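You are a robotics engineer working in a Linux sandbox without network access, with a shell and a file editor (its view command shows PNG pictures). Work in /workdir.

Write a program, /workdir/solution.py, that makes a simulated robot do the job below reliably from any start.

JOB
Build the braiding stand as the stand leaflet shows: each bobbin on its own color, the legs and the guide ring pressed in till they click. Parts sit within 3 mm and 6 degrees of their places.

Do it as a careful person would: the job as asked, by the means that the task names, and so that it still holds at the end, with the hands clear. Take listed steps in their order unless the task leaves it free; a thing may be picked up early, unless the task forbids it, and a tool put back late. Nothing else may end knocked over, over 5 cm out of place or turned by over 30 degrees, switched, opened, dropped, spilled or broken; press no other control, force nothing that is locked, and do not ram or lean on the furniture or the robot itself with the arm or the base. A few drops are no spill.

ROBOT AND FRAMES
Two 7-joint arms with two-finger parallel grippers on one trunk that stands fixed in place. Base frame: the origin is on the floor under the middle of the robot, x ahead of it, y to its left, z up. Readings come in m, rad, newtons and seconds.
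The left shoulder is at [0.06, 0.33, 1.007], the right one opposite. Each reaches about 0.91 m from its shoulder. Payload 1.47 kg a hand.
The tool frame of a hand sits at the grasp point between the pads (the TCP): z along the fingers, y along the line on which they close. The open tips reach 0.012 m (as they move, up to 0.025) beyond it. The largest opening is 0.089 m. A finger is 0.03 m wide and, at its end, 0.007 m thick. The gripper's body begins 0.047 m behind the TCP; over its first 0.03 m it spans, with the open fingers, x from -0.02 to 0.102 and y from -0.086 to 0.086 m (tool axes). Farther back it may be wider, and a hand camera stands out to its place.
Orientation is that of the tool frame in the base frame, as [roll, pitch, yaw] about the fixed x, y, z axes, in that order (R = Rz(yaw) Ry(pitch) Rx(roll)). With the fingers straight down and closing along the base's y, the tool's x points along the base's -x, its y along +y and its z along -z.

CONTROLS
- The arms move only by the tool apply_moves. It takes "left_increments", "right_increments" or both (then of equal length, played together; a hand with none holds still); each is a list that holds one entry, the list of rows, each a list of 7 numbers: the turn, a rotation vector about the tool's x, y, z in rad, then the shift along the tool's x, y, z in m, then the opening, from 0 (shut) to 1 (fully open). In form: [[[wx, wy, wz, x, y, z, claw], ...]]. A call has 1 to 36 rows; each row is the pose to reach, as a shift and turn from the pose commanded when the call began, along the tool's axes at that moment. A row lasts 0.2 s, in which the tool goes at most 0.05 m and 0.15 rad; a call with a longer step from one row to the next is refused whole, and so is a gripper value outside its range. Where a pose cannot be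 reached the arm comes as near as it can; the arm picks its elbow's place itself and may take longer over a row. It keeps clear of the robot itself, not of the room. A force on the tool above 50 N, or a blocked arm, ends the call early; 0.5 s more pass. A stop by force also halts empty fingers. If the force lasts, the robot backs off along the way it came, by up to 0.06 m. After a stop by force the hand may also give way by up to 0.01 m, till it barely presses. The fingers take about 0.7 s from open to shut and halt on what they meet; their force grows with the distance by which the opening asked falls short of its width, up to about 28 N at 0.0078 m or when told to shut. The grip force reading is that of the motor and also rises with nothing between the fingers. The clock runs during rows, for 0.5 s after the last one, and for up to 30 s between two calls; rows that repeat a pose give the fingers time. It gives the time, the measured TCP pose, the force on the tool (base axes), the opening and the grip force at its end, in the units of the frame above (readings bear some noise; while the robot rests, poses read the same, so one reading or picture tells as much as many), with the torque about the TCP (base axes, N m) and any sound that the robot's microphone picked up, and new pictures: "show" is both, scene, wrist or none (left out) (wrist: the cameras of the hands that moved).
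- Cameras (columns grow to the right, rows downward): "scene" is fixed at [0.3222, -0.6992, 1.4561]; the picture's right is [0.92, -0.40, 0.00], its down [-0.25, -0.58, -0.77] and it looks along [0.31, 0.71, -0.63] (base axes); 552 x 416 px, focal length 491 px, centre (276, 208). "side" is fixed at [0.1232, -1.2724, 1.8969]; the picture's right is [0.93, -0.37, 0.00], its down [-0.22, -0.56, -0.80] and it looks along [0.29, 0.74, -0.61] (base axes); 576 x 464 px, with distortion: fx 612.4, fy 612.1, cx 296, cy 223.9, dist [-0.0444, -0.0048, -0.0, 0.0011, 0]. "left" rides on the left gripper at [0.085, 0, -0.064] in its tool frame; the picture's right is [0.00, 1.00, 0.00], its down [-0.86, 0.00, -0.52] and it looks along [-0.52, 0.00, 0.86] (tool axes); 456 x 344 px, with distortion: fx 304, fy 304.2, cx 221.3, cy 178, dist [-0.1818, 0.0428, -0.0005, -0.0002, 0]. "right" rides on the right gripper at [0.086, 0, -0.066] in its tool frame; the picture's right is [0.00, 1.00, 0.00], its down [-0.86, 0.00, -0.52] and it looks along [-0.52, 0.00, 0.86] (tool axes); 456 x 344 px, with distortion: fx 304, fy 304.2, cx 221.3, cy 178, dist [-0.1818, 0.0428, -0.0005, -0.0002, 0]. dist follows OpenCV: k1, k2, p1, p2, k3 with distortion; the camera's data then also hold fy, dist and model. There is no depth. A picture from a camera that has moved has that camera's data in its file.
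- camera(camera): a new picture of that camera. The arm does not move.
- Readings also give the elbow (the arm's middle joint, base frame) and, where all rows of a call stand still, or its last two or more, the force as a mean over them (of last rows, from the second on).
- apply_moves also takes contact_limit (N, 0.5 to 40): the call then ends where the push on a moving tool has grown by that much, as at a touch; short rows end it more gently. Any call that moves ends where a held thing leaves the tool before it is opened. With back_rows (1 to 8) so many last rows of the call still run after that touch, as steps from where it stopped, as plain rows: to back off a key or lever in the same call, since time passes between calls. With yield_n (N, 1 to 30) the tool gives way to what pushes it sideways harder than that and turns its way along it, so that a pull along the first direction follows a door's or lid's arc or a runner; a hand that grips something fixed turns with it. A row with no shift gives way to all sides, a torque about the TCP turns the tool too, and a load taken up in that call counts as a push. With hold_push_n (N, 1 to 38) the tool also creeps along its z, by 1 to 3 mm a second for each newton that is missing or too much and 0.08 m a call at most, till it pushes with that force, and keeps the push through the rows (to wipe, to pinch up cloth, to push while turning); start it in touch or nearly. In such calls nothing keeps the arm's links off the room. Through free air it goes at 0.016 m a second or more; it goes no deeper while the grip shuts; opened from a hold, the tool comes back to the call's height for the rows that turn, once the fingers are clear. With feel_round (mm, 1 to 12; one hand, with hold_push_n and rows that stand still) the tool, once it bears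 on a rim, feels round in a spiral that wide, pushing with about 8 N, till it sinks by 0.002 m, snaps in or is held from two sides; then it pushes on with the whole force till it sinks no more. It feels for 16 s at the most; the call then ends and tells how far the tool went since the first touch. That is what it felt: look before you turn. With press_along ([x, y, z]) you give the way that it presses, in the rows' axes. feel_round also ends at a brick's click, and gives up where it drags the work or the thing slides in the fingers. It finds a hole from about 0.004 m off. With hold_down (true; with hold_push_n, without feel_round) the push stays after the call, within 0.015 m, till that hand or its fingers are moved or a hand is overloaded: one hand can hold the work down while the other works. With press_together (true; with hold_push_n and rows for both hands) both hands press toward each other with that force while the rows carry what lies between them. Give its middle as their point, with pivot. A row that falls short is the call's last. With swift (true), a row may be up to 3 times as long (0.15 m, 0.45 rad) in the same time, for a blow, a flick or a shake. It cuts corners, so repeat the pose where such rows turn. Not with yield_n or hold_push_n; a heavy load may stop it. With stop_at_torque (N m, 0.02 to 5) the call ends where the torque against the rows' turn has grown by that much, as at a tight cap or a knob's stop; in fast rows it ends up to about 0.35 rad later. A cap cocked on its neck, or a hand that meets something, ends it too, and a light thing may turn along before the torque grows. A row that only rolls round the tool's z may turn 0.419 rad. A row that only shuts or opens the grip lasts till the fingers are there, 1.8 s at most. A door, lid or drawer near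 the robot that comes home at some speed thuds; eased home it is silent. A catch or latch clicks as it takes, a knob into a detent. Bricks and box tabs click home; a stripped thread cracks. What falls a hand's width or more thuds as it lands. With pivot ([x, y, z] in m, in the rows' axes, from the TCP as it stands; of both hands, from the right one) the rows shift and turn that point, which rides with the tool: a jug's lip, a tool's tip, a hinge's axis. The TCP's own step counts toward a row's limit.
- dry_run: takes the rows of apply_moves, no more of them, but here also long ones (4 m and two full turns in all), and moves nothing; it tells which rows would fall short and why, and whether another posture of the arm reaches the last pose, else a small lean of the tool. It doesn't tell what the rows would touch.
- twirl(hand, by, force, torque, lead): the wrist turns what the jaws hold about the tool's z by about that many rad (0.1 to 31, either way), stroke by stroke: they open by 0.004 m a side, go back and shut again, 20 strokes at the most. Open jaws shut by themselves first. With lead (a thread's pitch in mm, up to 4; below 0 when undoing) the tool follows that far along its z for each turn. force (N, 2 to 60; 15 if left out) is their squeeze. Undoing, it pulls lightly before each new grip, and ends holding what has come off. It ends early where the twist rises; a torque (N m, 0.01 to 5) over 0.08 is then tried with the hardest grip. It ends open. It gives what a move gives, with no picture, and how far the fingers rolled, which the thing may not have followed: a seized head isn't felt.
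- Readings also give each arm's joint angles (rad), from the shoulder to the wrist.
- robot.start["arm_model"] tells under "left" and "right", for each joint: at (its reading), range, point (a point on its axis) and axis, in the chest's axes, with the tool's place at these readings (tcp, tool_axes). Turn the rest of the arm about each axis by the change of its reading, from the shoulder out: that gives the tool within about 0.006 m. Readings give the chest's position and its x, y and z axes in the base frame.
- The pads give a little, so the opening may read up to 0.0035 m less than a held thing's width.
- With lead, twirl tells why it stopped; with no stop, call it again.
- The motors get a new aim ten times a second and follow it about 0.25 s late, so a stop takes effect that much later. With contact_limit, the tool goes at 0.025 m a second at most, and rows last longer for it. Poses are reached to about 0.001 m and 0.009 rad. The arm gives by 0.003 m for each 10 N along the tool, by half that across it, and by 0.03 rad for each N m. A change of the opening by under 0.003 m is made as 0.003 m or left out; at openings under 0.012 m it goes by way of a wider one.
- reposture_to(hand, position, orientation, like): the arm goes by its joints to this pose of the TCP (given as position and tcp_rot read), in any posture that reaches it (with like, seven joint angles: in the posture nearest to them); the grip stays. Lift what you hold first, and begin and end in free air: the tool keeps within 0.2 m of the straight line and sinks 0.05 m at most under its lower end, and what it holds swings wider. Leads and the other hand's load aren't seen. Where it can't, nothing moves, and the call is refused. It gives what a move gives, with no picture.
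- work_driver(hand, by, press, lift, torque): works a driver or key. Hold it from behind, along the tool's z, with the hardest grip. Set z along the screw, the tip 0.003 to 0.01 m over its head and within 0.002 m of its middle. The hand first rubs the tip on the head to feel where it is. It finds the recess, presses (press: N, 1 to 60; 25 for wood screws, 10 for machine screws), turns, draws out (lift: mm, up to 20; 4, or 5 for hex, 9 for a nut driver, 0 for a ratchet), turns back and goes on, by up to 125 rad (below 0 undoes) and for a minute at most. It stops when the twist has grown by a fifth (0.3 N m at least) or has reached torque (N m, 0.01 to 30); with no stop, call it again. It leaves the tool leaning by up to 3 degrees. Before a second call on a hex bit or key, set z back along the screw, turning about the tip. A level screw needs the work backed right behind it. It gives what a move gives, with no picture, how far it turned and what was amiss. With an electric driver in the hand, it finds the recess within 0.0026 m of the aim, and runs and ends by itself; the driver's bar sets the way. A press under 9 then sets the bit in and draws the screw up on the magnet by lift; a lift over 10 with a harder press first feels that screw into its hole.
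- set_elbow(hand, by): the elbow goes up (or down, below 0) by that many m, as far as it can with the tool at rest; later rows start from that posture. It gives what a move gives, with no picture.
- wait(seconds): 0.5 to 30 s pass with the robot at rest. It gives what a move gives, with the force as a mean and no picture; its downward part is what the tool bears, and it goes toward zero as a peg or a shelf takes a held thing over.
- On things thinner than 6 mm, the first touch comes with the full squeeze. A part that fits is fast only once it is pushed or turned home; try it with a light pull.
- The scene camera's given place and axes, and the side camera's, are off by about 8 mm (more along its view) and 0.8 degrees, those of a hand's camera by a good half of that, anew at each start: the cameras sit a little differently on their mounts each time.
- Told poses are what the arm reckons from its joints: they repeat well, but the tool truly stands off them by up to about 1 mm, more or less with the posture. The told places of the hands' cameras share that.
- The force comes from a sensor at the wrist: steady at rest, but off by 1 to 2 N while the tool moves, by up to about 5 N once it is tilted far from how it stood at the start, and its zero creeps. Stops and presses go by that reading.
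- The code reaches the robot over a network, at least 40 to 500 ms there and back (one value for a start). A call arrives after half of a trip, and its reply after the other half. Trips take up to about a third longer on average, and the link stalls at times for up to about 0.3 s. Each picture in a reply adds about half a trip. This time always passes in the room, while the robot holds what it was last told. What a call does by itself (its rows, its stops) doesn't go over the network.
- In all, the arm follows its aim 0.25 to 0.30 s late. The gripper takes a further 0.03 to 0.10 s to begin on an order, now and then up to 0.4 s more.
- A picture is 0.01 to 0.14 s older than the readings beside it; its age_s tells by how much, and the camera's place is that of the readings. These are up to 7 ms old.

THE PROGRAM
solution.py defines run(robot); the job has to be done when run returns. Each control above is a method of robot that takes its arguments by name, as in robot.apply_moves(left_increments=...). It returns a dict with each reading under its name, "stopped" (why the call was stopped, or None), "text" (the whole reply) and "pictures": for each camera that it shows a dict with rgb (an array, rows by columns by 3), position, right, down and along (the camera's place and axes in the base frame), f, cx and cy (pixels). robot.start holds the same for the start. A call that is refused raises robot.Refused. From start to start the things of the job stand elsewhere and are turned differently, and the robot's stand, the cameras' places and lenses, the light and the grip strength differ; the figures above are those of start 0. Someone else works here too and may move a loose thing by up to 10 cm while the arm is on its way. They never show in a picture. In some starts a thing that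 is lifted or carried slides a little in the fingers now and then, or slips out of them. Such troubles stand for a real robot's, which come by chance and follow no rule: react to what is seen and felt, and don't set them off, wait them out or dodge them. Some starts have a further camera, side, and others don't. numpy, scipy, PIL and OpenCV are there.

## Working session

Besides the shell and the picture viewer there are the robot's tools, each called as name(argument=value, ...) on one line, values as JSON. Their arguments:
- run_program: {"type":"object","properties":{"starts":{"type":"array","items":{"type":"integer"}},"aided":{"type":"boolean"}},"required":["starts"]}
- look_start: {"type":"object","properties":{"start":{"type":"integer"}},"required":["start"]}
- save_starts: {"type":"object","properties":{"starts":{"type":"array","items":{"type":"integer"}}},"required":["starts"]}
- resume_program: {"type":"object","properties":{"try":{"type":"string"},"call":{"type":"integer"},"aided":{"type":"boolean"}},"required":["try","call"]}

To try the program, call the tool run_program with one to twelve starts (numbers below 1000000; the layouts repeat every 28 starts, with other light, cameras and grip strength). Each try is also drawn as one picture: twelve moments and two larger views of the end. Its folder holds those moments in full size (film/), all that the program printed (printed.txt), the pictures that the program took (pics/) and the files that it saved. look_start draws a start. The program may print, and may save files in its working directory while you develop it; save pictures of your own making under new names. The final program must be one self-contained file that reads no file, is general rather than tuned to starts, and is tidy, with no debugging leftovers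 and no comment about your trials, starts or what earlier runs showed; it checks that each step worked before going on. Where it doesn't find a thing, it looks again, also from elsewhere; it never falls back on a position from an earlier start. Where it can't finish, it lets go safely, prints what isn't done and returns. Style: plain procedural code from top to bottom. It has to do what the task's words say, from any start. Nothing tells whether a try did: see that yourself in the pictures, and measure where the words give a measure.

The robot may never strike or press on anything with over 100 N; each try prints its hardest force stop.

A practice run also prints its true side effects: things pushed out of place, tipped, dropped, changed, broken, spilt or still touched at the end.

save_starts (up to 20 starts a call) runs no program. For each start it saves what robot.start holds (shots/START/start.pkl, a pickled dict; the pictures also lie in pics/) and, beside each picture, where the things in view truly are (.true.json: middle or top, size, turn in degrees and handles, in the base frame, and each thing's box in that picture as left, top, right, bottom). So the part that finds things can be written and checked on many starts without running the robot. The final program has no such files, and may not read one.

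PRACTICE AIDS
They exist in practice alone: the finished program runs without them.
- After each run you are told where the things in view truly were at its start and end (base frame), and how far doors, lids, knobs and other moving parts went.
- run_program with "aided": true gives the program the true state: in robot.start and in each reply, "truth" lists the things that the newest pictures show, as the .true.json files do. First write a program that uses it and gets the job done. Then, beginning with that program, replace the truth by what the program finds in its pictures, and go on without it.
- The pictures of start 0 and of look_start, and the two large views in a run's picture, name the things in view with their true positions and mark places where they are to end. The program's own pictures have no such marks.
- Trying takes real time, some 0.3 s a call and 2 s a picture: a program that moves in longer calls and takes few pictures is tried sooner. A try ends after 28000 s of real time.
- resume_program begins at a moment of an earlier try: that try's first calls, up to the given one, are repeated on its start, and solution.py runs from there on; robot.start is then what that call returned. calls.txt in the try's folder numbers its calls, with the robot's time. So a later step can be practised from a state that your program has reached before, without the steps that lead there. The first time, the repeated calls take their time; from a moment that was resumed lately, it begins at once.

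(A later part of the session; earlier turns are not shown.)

run_program(starts=[1032,1033,1034,1035,2100,2101,2102,2103,2104,2105,2106,2107], aided=false)

```text
start 1032: the program ran to its end; ended at 801 s after 472 calls; force stops 0; side effects: none; picture: runs/032_start1032/film.png
truly, at the start (base frame, m): large counterweight middle [0.48, -0.094, 0.755], turned -147.0 degrees; small counterweight middle [0.591, -0.277, 0.755], turned 105.0 degrees; wound bobbin middle [0.47, 0.067, 0.766], turned -107.0 degrees; wound bobbin middle [0.441, 0.254, 0.766], turned 72.0 degrees; wound bobbin middle [0.487, 0.355, 0.758], turned 123.0 degrees; wound bobbin middle [0.744, 0.146, 0.766], turned 49.0 degrees; round stand top middle [0.66, -0.21, 0.77], turned -90.0 degrees; stand leg middle [0.51, 0.185, 0.823], turned -90.0 degrees; stand leg middle [0.57, 0.185, 0.823], turned -90.0 degrees; stand leg middle [0.63, 0.185, 0.823], turned -90.0 degrees; stand leg middle [0.69, 0.185, 0.823], turned -90.0 degrees; guide ring middle [0.475, -0.337, 0.75], turned -5.0 degrees; stand parts board middle [0.6, 0.015, 0.753], turned -90.0 degrees; stand base middle [0.64, 0.015, 0.776], turned -90.0 degrees
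truly, at the end (base frame, m): large counterweight middle [0.64, 0.016, 0.778], turned -165.0 degrees; small counterweight middle [0.64, 0.015, 0.792], turned 89.0 degrees; wound bobbin middle [0.639, -0.051, 0.789], turned -87.0 degrees; wound bobbin middle [0.706, 0.014, 0.789], turned 136.0 degrees; wound bobbin middle [0.574, 0.015, 0.789], turned 113.0 degrees; wound bobbin middle [0.64, 0.08, 0.789], turned 83.0 degrees; round stand top middle [0.64, 0.016, 0.893], turned 0.0 degrees; stand leg middle [0.676, -0.021, 0.828], turned -110.0 degrees; stand leg middle [0.676, 0.051, 0.828], turned -95.0 degrees; stand leg middle [0.604, -0.021, 0.828], turned -105.0 degrees; stand leg middle [0.604, 0.051, 0.828], turned -100.0 degrees; guide ring middle [0.64, 0.016, 0.899], turned -44.0 degrees
large weight: it is no longer where it was seen

start 1033: the program ran to its end; ended at 790 s after 452 calls; force stops 0; side effects: none; picture: runs/032_start1033/film.png
truly, at the start (base frame, m): large counterweight middle [0.469, 0.229, 0.751], turned -174.0 degrees; small counterweight middle [0.649, -0.275, 0.747], turned 64.0 degrees; wound bobbin middle [0.559, 0.29, 0.766], turned 40.0 degrees; wound bobbin middle [0.663, 0.378, 0.766], turned 161.0 degrees; wound bobbin middle [0.77, 0.361, 0.766], turned 12.0 degrees; wound bobbin middle [0.545, 0.386, 0.766], turned 31.0 degrees; round stand top middle [0.71, -0.16, 0.77], turned -90.0 degrees; stand leg middle [0.56, 0.235, 0.823], turned -90.0 degrees; stand leg middle [0.62, 0.235, 0.823], turned -90.0 degrees; stand leg middle [0.68, 0.235, 0.823], turned -90.0 degrees; stand leg middle [0.74, 0.235, 0.823], turned -90.0 degrees; guide ring middle [0.569, -0.166, 0.758], turned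 -70.0 degrees; stand parts board middle [0.65, 0.065, 0.753], turned -90.0 degrees; stand base middle [0.69, 0.065, 0.776], turned -90.0 degrees
truly, at the end (base frame, m): large counterweight middle [0.69, 0.065, 0.778], turned 95.0 degrees; small counterweight middle [0.69, 0.066, 0.792], turned -177.0 degrees; wound bobbin middle [0.689, -0.001, 0.789], turned -166.0 degrees; wound bobbin middle [0.756, 0.065, 0.789], turned -166.0 degrees; wound bobbin middle [0.623, 0.065, 0.789], turned -10.0 degrees; wound bobbin middle [0.688, 0.131, 0.789], turned -13.0 degrees; round stand top middle [0.69, 0.065, 0.893], turned -90.0 degrees; stand leg middle [0.725, 0.029, 0.828], turned -75.0 degrees; stand leg middle [0.725, 0.101, 0.828], turned -98.0 degrees; stand leg middle [0.653, 0.029, 0.828], turned -105.0 degrees; stand leg middle [0.653, 0.101, 0.828], turned -100.0 degrees; guide ring middle [0.69, 0.065, 0.899], turned -71.0 degrees
red bobbin: it is no longer where it was seen

start 1034: the program ran to its end; ended at 900 s after 446 calls; force stops 0; side effects: none; picture: runs/032_start1034/film.png
truly, at the start (base frame, m): large counterweight middle [0.579, -0.146, 0.755], turned -57.0 degrees; small counterweight middle [0.516, -0.325, 0.747], turned -171.0 degrees; wound bobbin middle [0.45, 0.373, 0.755], turned -5.0 degrees; wound bobbin middle [0.56, 0.337, 0.766], turned 171.0 degrees; wound bobbin middle [0.451, 0.196, 0.766], turned 64.0 degrees; wound bobbin middle [0.748, 0.18, 0.766], turned -103.0 degrees; round stand top middle [0.66, -0.21, 0.77], turned -90.0 degrees; stand leg middle [0.51, 0.185, 0.823], turned -90.0 degrees; stand leg middle [0.57, 0.185, 0.823], turned -90.0 degrees; stand leg middle [0.63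, 0.185, 0.823], turned -90.0 degrees; stand leg middle [0.69, 0.185, 0.823], turned -90.0 degrees; guide ring middle [0.423, -0.245, 0.755], turned 141.0 degrees; stand parts board middle [0.6, 0.015, 0.753], turned -90.0 degrees; stand base middle [0.64, 0.015, 0.776], turned -90.0 degrees
truly, at the end (base frame, m): large counterweight middle [0.641, 0.014, 0.778], turned 11.0 degrees; small counterweight middle [0.641, 0.014, 0.792], turned 34.0 degrees; wound bobbin middle [0.641, -0.052, 0.789], turned 131.0 degrees; wound bobbin middle [0.706, 0.014, 0.789], turned -154.0 degrees; wound bobbin middle [0.574, 0.015, 0.789], turned 6.0 degrees; wound bobbin middle [0.64, 0.081, 0.789], turned 35.0 degrees; round stand top middle [0.64, 0.016, 0.893], turned 0.0 degrees; stand leg middle [0.676, -0.021, 0.828], turned -109.0 degrees; stand leg middle [0.676, 0.051, 0.828], turned -96.0 degrees; stand leg middle [0.604, -0.021, 0.828], turned -111.0 degrees; stand leg middle [0.604, 0.051, 0.828], turned -96.0 degrees; guide ring middle [0.64, 0.016, 0.899], turned 25.0 degrees
green bobbin: stopped in row 4 (left hand): the held thing left the tool; the commanded pose is now the measured one

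start 1035: the program ran to its end; ended at 878 s after 454 calls; force stops 0; side effects: none; picture: runs/032_start1035/film.png
truly, at the start (base frame, m): large counterweight middle [0.468, -0.012, 0.755], turned 54.0 degrees; small counterweight middle [0.514, -0.306, 0.755], turned 14.0 degrees; wound bobbin middle [0.678, 0.288, 0.766], turned -115.0 degrees; wound bobbin middle [0.724, 0.233, 0.766], turned -96.0 degrees; wound bobbin middle [0.456, 0.177, 0.766], turned 109.0 degrees; wound bobbin middle [0.476, 0.122, 0.766], turned -33.0 degrees; round stand top middle [0.66, -0.21, 0.77], turned -90.0 degrees; stand leg middle [0.51, 0.185, 0.823], turned -90.0 degrees; stand leg middle [0.57, 0.185, 0.823], turned -90.0 degrees; stand leg middle [0.63, 0.185, 0.823], turned -90.0 degrees; stand leg middle [0.69, 0.185, 0.823], turned -90.0 degrees; guide ring middle [0.436, -0.188, 0.758], turned 12.0 degrees; stand parts board middle [0.6, 0.015, 0.753], turned -90.0 degrees; stand base middle [0.64, 0.015, 0.776], turned -90.0 degrees
truly, at the end (base frame, m): large counterweight middle [0.641, 0.015, 0.778], turned 43.0 degrees; small counterweight middle [0.641, 0.016, 0.792], turned 154.0 degrees; wound bobbin middle [0.641, -0.051, 0.789], turned -161.0 degrees; wound bobbin middle [0.707, 0.014, 0.789], turned -47.0 degrees; wound bobbin middle [0.575, 0.015, 0.789], turned -64.0 degrees; wound bobbin middle [0.64, 0.08, 0.789], turned -53.0 degrees; round stand top middle [0.64, 0.015, 0.893], turned 0.0 degrees; stand leg middle [0.676, -0.021, 0.828], turned -89.0 degrees; stand leg middle [0.676, 0.051, 0.828], turned -95.0 degrees; stand leg middle [0.604, -0.021, 0.828], turned -112.0 degrees; stand leg middle [0.604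, 0.051, 0.828], turned -94.0 degrees; guide ring middle [0.64, 0.015, 0.899], turned -53.0 degrees
small weight: stopped in row 2 (right hand): the held thing left the tool; the commanded pose is now the measured one

start 2100: the program ran to its end; ended at 937 s after 512 calls; force stops 0; side effects: none; picture: runs/032_start2100/film.png
truly, at the start (base frame, m): large counterweight middle [0.556, -0.073, 0.755], turned -117.0 degrees; small counterweight middle [0.499, -0.291, 0.755], turned -81.0 degrees; wound bobbin middle [0.831, 0.271, 0.758], turned -146.0 degrees; wound bobbin middle [0.493, 0.225, 0.766], turned 153.0 degrees; wound bobbin middle [0.65, 0.323, 0.766], turned 125.0 degrees; wound bobbin middle [0.805, 0.164, 0.766], turned -99.0 degrees; round stand top middle [0.71, -0.21, 0.77], turned -90.0 degrees; stand leg middle [0.56, 0.185, 0.823], turned -90.0 degrees; stand leg middle [0.62, 0.185, 0.823], turned -90.0 degrees; stand leg middle [0.68, 0.185, 0.823], turned -90.0 degrees; stand leg middle [0.74, 0.185, 0.823], turned -90.0 degrees; guide ring middle [0.746, -0.338, 0.75], turned 68.0 degrees; stand parts board middle [0.65, 0.015, 0.753], turned -90.0 degrees; stand base middle [0.69, 0.015, 0.776], turned -90.0 degrees
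truly, at the end (base frame, m): large counterweight middle [0.691, 0.015, 0.778], turned -132.0 degrees; small counterweight middle [0.691, 0.015, 0.792], turned 19.0 degrees; wound bobbin middle [0.691, -0.051, 0.789], turned 168.0 degrees; wound bobbin middle [0.757, 0.015, 0.789], turned 76.0 degrees; wound bobbin middle [0.625, 0.016, 0.789], turned 96.0 degrees; wound bobbin middle [0.691, 0.081, 0.789], turned -109.0 degrees; round stand top middle [0.69, 0.015, 0.893], turned 0.0 degrees; stand leg middle [0.726, -0.021, 0.828], turned -64.0 degrees; stand leg middle [0.726, 0.051, 0.828], turned -95.0 degrees; stand leg middle [0.654, -0.021, 0.828], turned -108.0 degrees; stand leg middle [0.654, 0.051, 0.828], turned -16.0 degrees; guide ring middle [0.69, 0.015, 0.899], turned 44.0 degrees
green bobbin: the fingers touched something on their way to it

start 2101: the program ran to its end; ended at 656 s after 356 calls; force stops 0; side effects: none; picture: runs/032_start2101/film.png
truly, at the start (base frame, m): large counterweight middle [0.729, -0.125, 0.755], turned -94.0 degrees; small counterweight middle [0.472, -0.249, 0.755], turned -152.0 degrees; wound bobbin middle [0.461, 0.227, 0.766], turned 135.0 degrees; wound bobbin middle [0.419, 0.172, 0.762], turned 19.0 degrees; wound bobbin middle [0.715, 0.367, 0.755], turned -177.0 degrees; wound bobbin middle [0.756, 0.275, 0.766], turned 157.0 degrees; round stand top middle [0.66, -0.21, 0.77], turned -90.0 degrees; stand leg middle [0.51, 0.185, 0.823], turned -90.0 degrees; stand leg middle [0.57, 0.185, 0.823], turned -90.0 degrees; stand leg middle [0.63, 0.185, 0.823], turned -90.0 degrees; stand leg middle [0.69, 0.185, 0.823], turned -90.0 degrees; guide ring middle [0.561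, -0.368, 0.75], turned 127.0 degrees; stand parts board middle [0.6, 0.015, 0.753], turned -90.0 degrees; stand base middle [0.64, 0.015, 0.776], turned -90.0 degrees
truly, at the end (base frame, m): large counterweight middle [0.64, 0.015, 0.778], turned -116.0 degrees; small counterweight middle [0.64, 0.015, 0.792], turned -142.0 degrees; wound bobbin middle [0.641, -0.051, 0.789], turned 179.0 degrees; wound bobbin middle [0.706, 0.015, 0.789], turned -106.0 degrees; wound bobbin middle [0.575, 0.015, 0.789], turned 147.0 degrees; wound bobbin middle [0.641, 0.081, 0.789], turned 147.0 degrees; round stand top middle [0.64, 0.014, 0.893], turned 0.0 degrees; stand leg middle [0.676, -0.021, 0.828], turned -90.0 degrees; stand leg middle [0.676, 0.051, 0.828], turned -95.0 degrees; stand leg middle [0.604, -0.021, 0.828], turned -111.0 degrees; stand leg middle [0.604, 0.051, 0.828], turned -95.0 degrees; guide ring middle [0.64, 0.014, 0.899], turned 97.0 degrees

start 2102: the program ran to its end; ended at 644 s after 388 calls; force stops 0; side effects: none; picture: runs/032_start2102/film.png
truly, at the start (base frame, m): large counterweight middle [0.505, -0.199, 0.755], turned 28.0 degrees; small counterweight middle [0.621, -0.462, 0.747], turned 69.0 degrees; wound bobbin middle [0.73, 0.179, 0.766], turned -135.0 degrees; wound bobbin middle [0.635, 0.235, 0.766], turned -158.0 degrees; wound bobbin middle [0.496, -0.074, 0.766], turned 128.0 degrees; wound bobbin middle [0.707, 0.273, 0.755], turned -180.0 degrees; round stand top middle [0.71, -0.31, 0.77], turned -90.0 degrees; stand leg middle [0.56, 0.085, 0.823], turned -90.0 degrees; stand leg middle [0.62, 0.085, 0.823], turned -90.0 degrees; stand leg middle [0.68, 0.085, 0.823],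 turned -90.0 degrees; stand leg middle [0.74, 0.085, 0.823], turned -90.0 degrees; guide ring middle [0.487, -0.36, 0.758], turned 90.0 degrees; stand parts board middle [0.65, -0.085, 0.753], turned -90.0 degrees
truly, at the end (base frame, m): large counterweight middle [0.691, -0.084, 0.778], turned 8.0 degrees; small counterweight middle [0.69, -0.085, 0.792], turned 89.0 degrees; wound bobbin middle [0.691, -0.151, 0.789], turned -125.0 degrees; wound bobbin middle [0.756, -0.086, 0.789], turned 141.0 degrees; wound bobbin middle [0.625, -0.085, 0.789], turned 138.0 degrees; wound bobbin middle [0.691, -0.019, 0.789], turned 125.0 degrees; round stand top middle [0.69, -0.085, 0.893], turned 0.0 degrees; stand leg middle [0.726, -0.121, 0.828], turned -105.0 degrees; stand leg middle [0.726, -0.049, 0.828], turned -100.0 degrees; stand leg middle [0.654, -0.121, 0.828], turned -130.0 degrees; stand leg middle [0.654, -0.049, 0.828], turned -100.0 degrees; guide ring middle [0.69, -0.085, 0.899], turned 36.0 degrees

start 2103: the program ran to its end; ended at 858 s after 487 calls; force stops 0; side effects: none; picture: runs/032_start2103/film.png
truly, at the start (base frame, m): large counterweight middle [0.576, -0.036, 0.755], turned -94.0 degrees; small counterweight middle [0.652, -0.208, 0.755], turned -174.0 degrees; wound bobbin middle [0.635, 0.304, 0.766], turned 71.0 degrees; wound bobbin middle [0.693, 0.425, 0.755], turned -7.0 degrees; wound bobbin middle [0.563, 0.381, 0.766], turned -32.0 degrees; wound bobbin middle [0.723, 0.294, 0.766], turned -40.0 degrees; round stand top middle [0.76, -0.16, 0.77], turned -90.0 degrees; stand leg middle [0.61, 0.235, 0.823], turned -90.0 degrees; stand leg middle [0.67, 0.235, 0.823], turned -90.0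 degrees; stand leg middle [0.73, 0.235, 0.823], turned -90.0 degrees; stand leg middle [0.79, 0.235, 0.823], turned -90.0 degrees; guide ring middle [0.526, -0.278, 0.754], turned 8.0 degrees; stand parts board middle [0.7, 0.065, 0.753], turned -90.0 degrees; stand base middle [0.74, 0.065, 0.776], turned -90.0 degrees
truly, at the end (base frame, m): large counterweight middle [0.741, 0.065, 0.778], turned -100.0 degrees; small counterweight middle [0.74, 0.066, 0.792], turned -105.0 degrees; wound bobbin middle [0.74, -0.002, 0.789], turned -145.0 degrees; wound bobbin middle [0.807, 0.065, 0.789], turned -112.0 degrees; wound bobbin middle [0.675, 0.065, 0.789], turned -21.0 degrees; wound bobbin middle [0.74, 0.131, 0.789], turned 89.0 degrees; round stand top middle [0.74, 0.064, 0.893], turned 0.0 degrees; stand leg middle [0.776, 0.029, 0.828], turned -64.0 degrees; stand leg middle [0.776, 0.101, 0.828], turned -73.0 degrees; stand leg middle [0.704, 0.029, 0.828], turned -104.0 degrees; stand leg middle [0.704, 0.101, 0.828], turned -100.0 degrees; guide ring middle [0.74, 0.064, 0.899], turned 133.0 degrees

start 2104: the program ran to its end; ended at 693 s after 391 calls; force stops 0; side effects: none; picture: runs/032_start2104/film.png
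truly, at the start (base frame, m): large counterweight middle [0.378, -0.178, 0.753], turned -79.0 degrees; small counterweight middle [0.597, -0.407, 0.755], turned -177.0 degrees; wound bobbin middle [0.386, -0.096, 0.766], turned -42.0 degrees; wound bobbin middle [0.547, 0.141, 0.766], turned -73.0 degrees; wound bobbin middle [0.659, 0.258, 0.761], turned 12.0 degrees; wound bobbin middle [0.393, 0.045, 0.766], turned 5.0 degrees; round stand top middle [0.61, -0.31, 0.77], turned -90.0 degrees; stand leg middle [0.46, 0.085, 0.823], turned -90.0 degrees; stand leg middle [0.52, 0.085, 0.823], turned -90.0 degrees; stand leg middle [0.58, 0.085, 0.823], turned -90.0 degrees; stand leg middle [0.64, 0.085, 0.823], turned -90.0 degrees; guide ring middle [0.397, -0.42, 0.755], turned -23.0 degrees; stand parts board middle [0.55, -0.085, 0.753], turned -90.0 degrees; stand base middle [0.59, -0.085, 0.776], turned -90.0 degrees
truly, at the end (base frame, m): large counterweight middle [0.59, -0.085, 0.778], turned -131.0 degrees; small counterweight middle [0.591, -0.084, 0.792], turned -57.0 degrees; wound bobbin middle [0.59, -0.151, 0.789], turned -51.0 degrees; wound bobbin middle [0.657, -0.085, 0.789], turned 68.0 degrees; wound bobbin middle [0.524, -0.084, 0.789], turned -32.0 degrees; wound bobbin middle [0.59, -0.019, 0.789], turned 48.0 degrees; round stand top middle [0.59, -0.084, 0.893], turned -90.0 degrees; stand leg middle [0.626, -0.121, 0.828], turned -103.0 degrees; stand leg middle [0.626, -0.049, 0.828], turned -94.0 degrees; stand leg middle [0.554, -0.121, 0.828], turned -100.0 degrees; stand leg middle [0.554, -0.049, 0.828], turned -111.0 degrees; guide ring middle [0.59, -0.084, 0.899], turned 16.0 degrees

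start 2105: the program ran to its end; ended at 785 s after 401 calls; force stops 0; side effects: none; picture: runs/032_start2105/film.png
truly, at the start (base frame, m): large counterweight middle [0.451, -0.062, 0.755], turned -5.0 degrees; small counterweight middle [0.426, -0.215, 0.752], turned -67.0 degrees; wound bobbin middle [0.698, 0.194, 0.766], turned 36.0 degrees; wound bobbin middle [0.469, 0.114, 0.766], turned 136.0 degrees; wound bobbin middle [0.497, 0.184, 0.766], turned -119.0 degrees; wound bobbin middle [0.716, 0.379, 0.766], turned -8.0 degrees; round stand top middle [0.66, -0.16, 0.77], turned -90.0 degrees; stand leg middle [0.51, 0.235, 0.823], turned -90.0 degrees; stand leg middle [0.57, 0.235, 0.823], turned -90.0 degrees; stand leg middle [0.63, 0.235, 0.823], turned -90.0 degrees; stand leg middle [0.69, 0.235, 0.823], turned -90.0 degrees; guide ring middle [0.527, -0.147, 0.758], turned -43.0 degrees; stand parts board middle [0.6, 0.065, 0.753], turned -90.0 degrees; stand base middle [0.64, 0.065, 0.776], turned -90.0 degrees
truly, at the end (base frame, m): large counterweight middle [0.64, 0.064, 0.778], turned -6.0 degrees; small counterweight middle [0.64, 0.064, 0.792], turned -160.0 degrees; wound bobbin middle [0.639, -0.002, 0.789], turned 13.0 degrees; wound bobbin middle [0.706, 0.064, 0.789], turned 81.0 degrees; wound bobbin middle [0.573, 0.065, 0.789], turned -22.0 degrees; wound bobbin middle [0.639, 0.13, 0.789], turned -43.0 degrees; round stand top middle [0.639, 0.063, 0.893], turned 0.0 degrees; stand leg middle [0.675, 0.028, 0.828], turned -70.0 degrees; stand leg middle [0.675, 0.1, 0.828], turned -100.0 degrees; stand leg middle [0.603, 0.028, 0.828], turned -110.0 degrees; stand leg middle [0.603, 0.1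, 0.828], turned -95.0 degrees; guide ring middle [0.639, 0.063, 0.899], turned -40.0 degrees

start 2106: the program ran to its end; ended at 946 s after 512 calls; force stops 0; side effects: none; picture: runs/032_start2106/film.png
truly, at the start (base frame, m): large counterweight middle [0.393, 0.116, 0.755], turned 3.0 degrees; small counterweight middle [0.38, -0.208, 0.753], turned 130.0 degrees; wound bobbin middle [0.589, 0.306, 0.766], turned -70.0 degrees; wound bobbin middle [0.402, 0.319, 0.766], turned 146.0 degrees; wound bobbin middle [0.703, 0.304, 0.766], turned -20.0 degrees; wound bobbin middle [0.748, 0.378, 0.755], turned -90.0 degrees; round stand top middle [0.61, -0.16, 0.77], turned -90.0 degrees; stand leg middle [0.46, 0.235, 0.823], turned -90.0 degrees; stand leg middle [0.52, 0.235, 0.823], turned -90.0 degrees; stand leg middle [0.58, 0.235, 0.823], turned -90.0 degrees; stand leg middle [0.64, 0.235, 0.823], turned -90.0 degrees; guide ring middle [0.473, -0.236, 0.758], turned 169.0 degrees; stand parts board middle [0.55, 0.065, 0.753], turned -90.0 degrees; stand base middle [0.59, 0.065, 0.776], turned -90.0 degrees
truly, at the end (base frame, m): large counterweight middle [0.591, 0.065, 0.778], turned -3.0 degrees; small counterweight middle [0.59, 0.065, 0.792], turned 51.0 degrees; wound bobbin middle [0.59, -0.001, 0.789], turned 150.0 degrees; wound bobbin middle [0.655, 0.065, 0.789], turned 121.0 degrees; wound bobbin middle [0.523, 0.066, 0.789], turned 21.0 degrees; wound bobbin middle [0.591, 0.131, 0.789], turned 25.0 degrees; round stand top middle [0.59, 0.064, 0.893], turned -90.0 degrees; stand leg middle [0.626, 0.029, 0.828], turned -76.0 degrees; stand leg middle [0.626, 0.101, 0.828], turned -95.0 degrees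; stand leg middle [0.554, 0.029, 0.828], turned -107.0 degrees; stand leg middle [0.554, 0.101, 0.828], turned -95.0 degrees; guide ring middle [0.59, 0.064, 0.899], turned -162.0 degrees; stand parts board middle [0.55, 0.065, 0.753], turned -90.0 degrees
green bobbin: no grasp was found

start 2107: the program ran to its end; ended at 698 s after 390 calls; force stops 0; side effects: none; picture: runs/032_start2107/film.png
truly, at the start (base frame, m): large counterweight middle [0.566, -0.127, 0.755], turned 21.0 degrees; small counterweight middle [0.557, -0.235, 0.755], turned 91.0 degrees; wound bobbin middle [0.803, 0.196, 0.766], turned 154.0 degrees; wound bobbin middle [0.542, 0.266, 0.766], turned 167.0 degrees; wound bobbin middle [0.468, 0.063, 0.758], turned -156.0 degrees; wound bobbin middle [0.646, 0.359, 0.761], turned 47.0 degrees; round stand top middle [0.71, -0.21, 0.77], turned -90.0 degrees; stand leg middle [0.56, 0.185, 0.823], turned -90.0 degrees; stand leg middle [0.62, 0.185, 0.823], turned -90.0 degrees; stand leg middle [0.68, 0.185, 0.823], turned -90.0 degrees; stand leg middle [0.74, 0.185, 0.823], turned -90.0 degrees; guide ring middle [0.473, -0.222, 0.756], turned 2.0 degrees; stand parts board middle [0.65, 0.015, 0.753], turned -90.0 degrees; stand base middle [0.69, 0.015, 0.776], turned -90.0 degrees
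truly, at the end (base frame, m): large counterweight middle [0.691, 0.015, 0.778], turned 29.0 degrees; small counterweight middle [0.691, 0.015, 0.792], turned 171.0 degrees; wound bobbin middle [0.69, -0.052, 0.789], turned -122.0 degrees; wound bobbin middle [0.756, 0.014, 0.789], turned -108.0 degrees; wound bobbin middle [0.624, 0.014, 0.789], turned -146.0 degrees; wound bobbin middle [0.691, 0.08, 0.789], turned -48.0 degrees; round stand top middle [0.69, 0.014, 0.893], turned 0.0 degrees; stand leg middle [0.726, -0.021, 0.828], turned -145.0 degrees; stand leg middle [0.726, 0.051, 0.828], turned -101.0 degrees; stand leg middle [0.654, -0.021, 0.828], turned -106.0 degrees; stand leg middle [0.654, 0.051, 0.828], turned -100.0 degrees; guide ring middle [0.69, 0.014, 0.899], turned 153.0 degrees
```

View /workdir/runs/032_start2100/film.png

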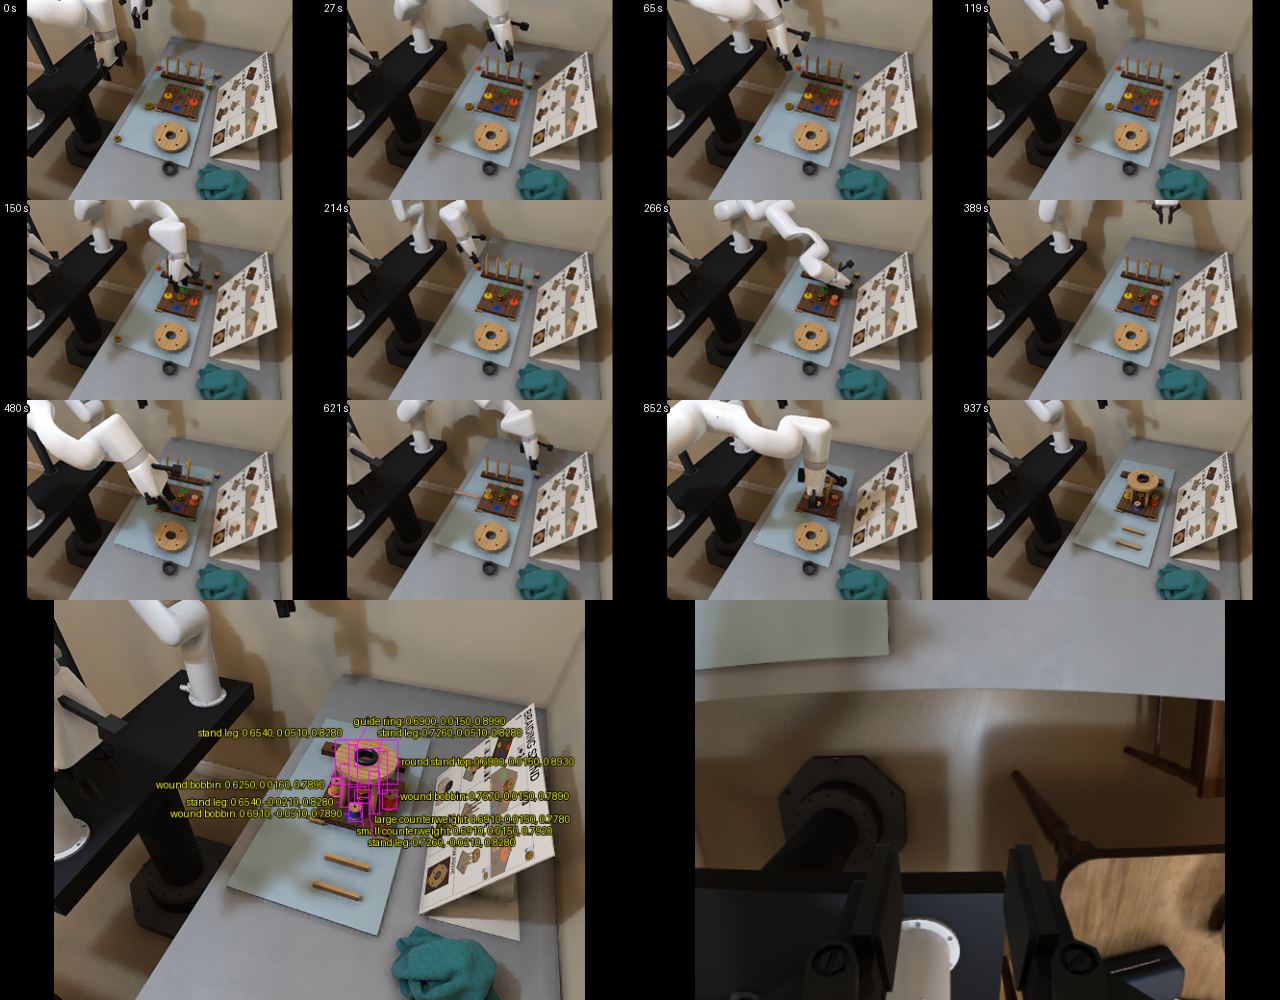

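```bash
cd /workdir && ls runs/032_start2100 runs/032_start2100/film && head -5 runs/032_start2100/calls.txt && for s in 2100 2106; do cat runs/032_start$s/printed.txt; done; md5sum solution.py
```

```text
runs/032_start2100:
calls.txt
film
film.png
pics
printed.txt
solution.py

runs/032_start2100/film:
00_0s.png
01_27s.png
02_65s.png
03_119s.png
04_150s.png
05_214s.png
06_266s.png
07_389s.png
08_480s.png
09_621s.png
10_852s.png
11_937s.png
1 4.0 s reposture_to
2 7.6 s reposture_to
3 10.1 s reposture_to
4 11.8 s apply_moves
5 12.0 s camera
green bobbin: the fingers touched something on their way to it
green bobbin: no grasp was found
b64d46b6b734bfed585d5847c3472853  solution.py
```

```bash
cd /workdir && ls runs/032_start2100/pics | grep png | tr '\n' ' ' | cut -c1-1800; echo; grep -n -v "apply_moves$\|reposture_to$\|camera$" runs/032_start2100/calls.txt | head -20; awk '$2>225 && $2<500' runs/032_start2100/calls.txt | awk '{printf "%s:%s:%s ", $1,$2,substr($4,1,3)}' | cut -c1-3000
```

```text
000_left.png 000_right.png 000_scene.png 000_side.png 006_left.png 010_left.png 015_left.png 018_left.png 022_left.png 027_left.png 030_left.png 039_right.png 043_right.png 048_right.png 052_right.png 055_right.png 061_right.png 064_right.png 074_left.png 085_left.png 093_left.png 102_right.png 113_right.png 120_right.png 129_left.png 140_left.png 156_left.png 162_left.png 173_left.png 176_left.png 181_left.png 184_left.png 187_left.png 192_left.png 195_left.png 202_right.png 206_right.png 210_right.png 213_right.png 216_right.png 221_right.png 224_right.png 234_left.png 252_left.png 255_left.png 259_left.png 262_left.png 265_left.png 270_left.png 273_left.png 280_right.png 283_right.png 288_right.png 291_right.png 294_right.png 298_right.png 301_right.png 311_left.png 321_left.png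 327_left.png 332_left.png 342_left.png 348_left.png 353_left.png 363_left.png 369_left.png 375_left.png 384_left.png 400_left.png 412_left.png 417_left.png 427_left.png 438_left.png 443_left.png 453_left.png 465_left.png 474_right.png 485_right.png 502_right.png 508_right.png 517_right.png 523_right.png 527_right.png 537_right.png 543_right.png 

113:225.2:rep 114:226.7:app 115:226.9:cam 116:229.2:app 117:230.8:app 118:232.7:app 119:233.8:app 120:235.0:app 121:236.1:app 122:237.3:app 123:238.5:app 124:239.7:app 125:240.8:app 126:242.0:app 127:243.7:app 128:245.6:app 129:246.9:app 130:247.1:cam 131:249.1:app 132:250.5:app 133:253.3:rep 134:255.5:app 135:255.7:cam 136:261.8:app 137:262.8:app 138:266.3:app 139:267.2:app 140:268.4:app 141:270.5:app 142:272.2:rep 143:274.1:rep 144:275.1:app 145:275.3:cam 146:278.0:rep 147:279.1:app 148:279.4:cam 149:280.5:app 150:282.9:rep 151:283.9:app 152:284.1:cam 153:285.8:rep 154:286.8:app 155:287.0:cam 156:289.4:rep 157:291.0:app 158:291.2:cam 159:292.6:app 160:295.1:rep 161:296.0:app 162:296.3:cam 163:298.5:rep 164:299.6:app 165:299.8:cam 166:302.5:app 167:304.3:rep 168:307.0:rep 169:307.9:app 170:309.6:rep 171:310.6:app 172:310.8:cam 173:313.5:rep 174:314.6:app 175:314.9:cam 176:316.8:app 177:319.9:rep 178:320.8:app 179:321.0:cam 180:322.8:rep 181:323.8:app 182:324.0:cam 183:326.4:rep 184:328.1:app 185:328.3:cam 186:329.7:app 187:332.0:rep 188:332.9:app 189:333.3:cam 190:335.5:rep 191:336.6:app 192:336.8:cam 193:368.6:app 194:370.5:rep 195:372.5:rep 196:373.5:app 197:385.2:app 198:388.7:rep 199:391.2:app 200:391.4:cam 201:403.9:app 202:404.9:app 203:409.1:app 204:410.2:app 205:411.9:app 206:414.5:app 207:417.2:rep 208:419.0:rep 209:421.4:app 210:423.9:app 211:425.2:app 212:426.5:app 213:428.8:app 214:432.3:rep 215:433.4:app 216:433.6:cam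 217:436.5:rep 218:437.7:app 219:437.9:cam 220:439.1:app 221:441.5:rep 222:442.4:app 223:442.7:cam 224:445.1:rep 225:446.8:app 226:447.0:cam 227:449.5:rep 228:451.6:app 229:451.8:cam 230:453.0:app 231:456.1:rep 232:457.0:app 233:457.2:cam 234:459.4:rep 235:460.5:app 236:460.8:cam 237:462.6:app 238:465.2:rep 239:467.1:rep 240:468.0:app 241:469.9:rep 242:471.0:app 243:471.3:cam 244:473.9:rep 245:475.2:app 246:475.4:cam 247:477.4:app 248:480.5:rep 249:481.4:app 250:481.6:cam 251:483.3:rep 252:484.2:app 253:484.4:cam 254:486.9:rep 255:489.0:app 256:489.2:cam 257:490.3:app 258:493.4:rep 259:494.4:app 260:494.6:cam 261:496.8:rep 262:497.7:app 263:497.9:cam 
```

```bash
cd /workdir && cat > endsheet.py <<'E'
import sys,glob,cv2,numpy as np
tiles=[]
for d in sys.argv[2:]:
    f=sorted(glob.glob(d+'/film/*.png'))[-1]
    im=cv2.imread(f)
    # crop round the stand: strongest blue+red blob
    hsv=cv2.cvtColor(im,cv2.COLOR_BGR2HSV)
    m=((hsv[...,0]>108)&(hsv[...,0]<122)&(hsv[...,1]>130)&(hsv[...,2]>60)).astype(np.uint8)
    n,l,st,c=cv2.connectedComponentsWithStats(m)
    k=1+st[1:,4].argmax() if n>1 else 0
    x,y=c[k].astype(int)
    im=cv2.copyMakeBorder(im,100,100,100,100,cv2.BORDER_CONSTANT)
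    t=cv2.resize(im[y+100-85:y+100+30,x+100-50:x+100+65],(320,320),interpolation=cv2.INTER_CUBIC)
    cv2.putText(t,d.split('start')[-1],(4,20),0,0.7,(0,255,255),2)
    tiles.append(t)
while len(tiles)%4: tiles.append(0*tiles[0])
cv2.imwrite(sys.argv[1],np.vstack([np.hstack(tiles[i:i+4]) for i in range(0,len(tiles),4)]))
E
python endsheet.py ends_032.png runs/032_start*
```

```text
(no output)
```

View /workdir/ends_032.png

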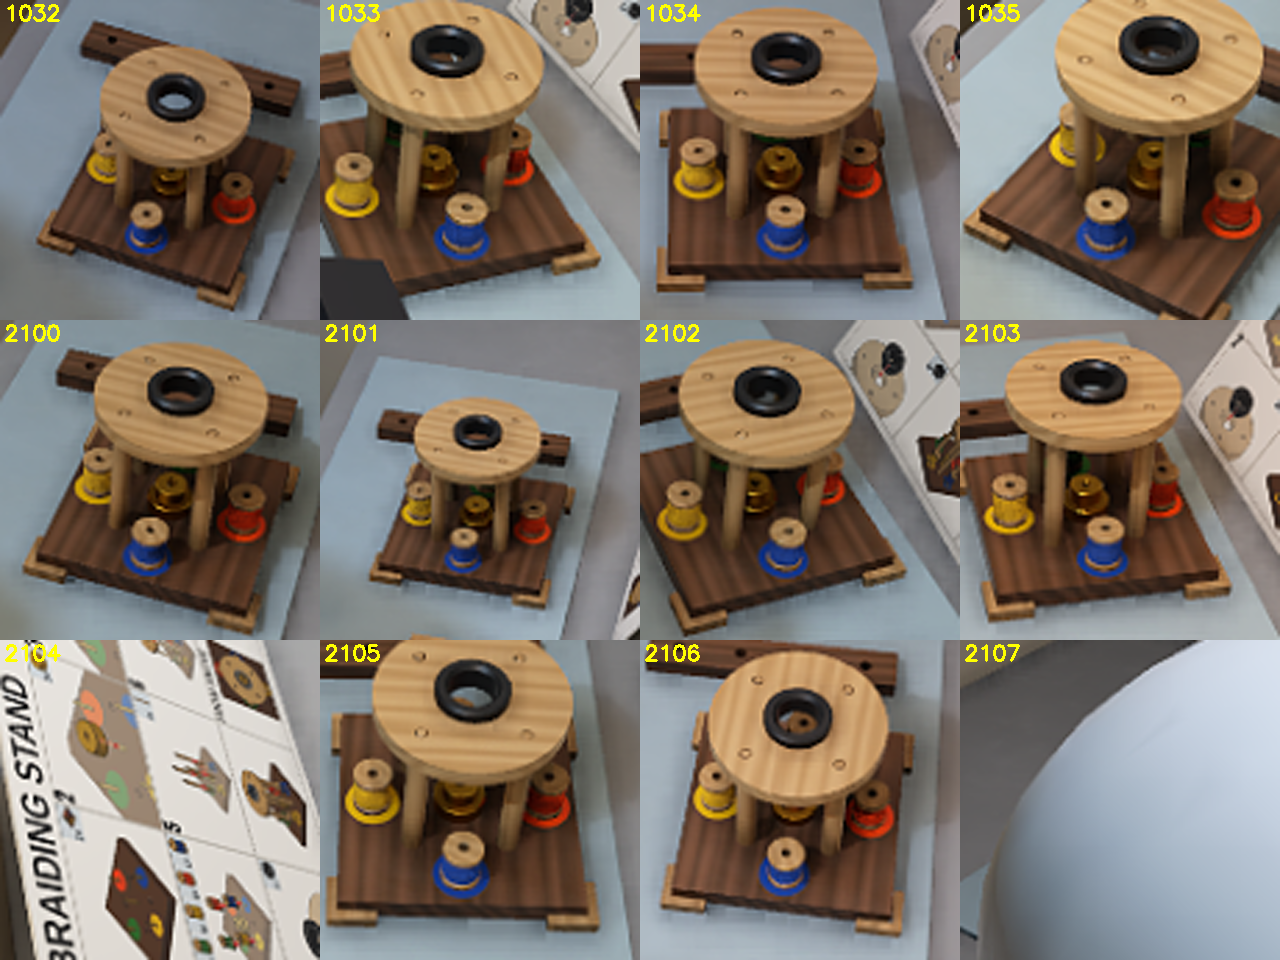

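```bash
cd /workdir && python - <<'E'
import glob,cv2,numpy as np
def t(f,l):
    im=cv2.resize(cv2.imread(f),(426,320)); cv2.putText(im,l,(4,20),0,0.6,(0,255,255),2); return im
T=[]
for s in (2104,2107):
    d='runs/032_start%d'%s
    p=sorted(glob.glob(d+'/pics/*.png'))
    T+=[t(sorted(glob.glob(d+'/film/*.png'))[-1],'%d end'%s),t(p[-4],p[-4][-13:]),t(p[-9],p[-9][-13:])]
d='runs/032_start2100'
T+=[t(d+'/pics/156_left.png','2100 156'),t(d+'/pics/162_left.png','162'),t(d+'/film/06_266s.png','266 s')]
T+=[t(d+'/pics/234_left.png','234'),t(d+'/film/08_480s.png','480 s'),t(d+'/pics/311_left.png','311')]
cv2.imwrite('chk.png',np.vstack([np.hstack(T[i:i+3]) for i in range(0,12,3)]))
E
```

```text
(no output)
```

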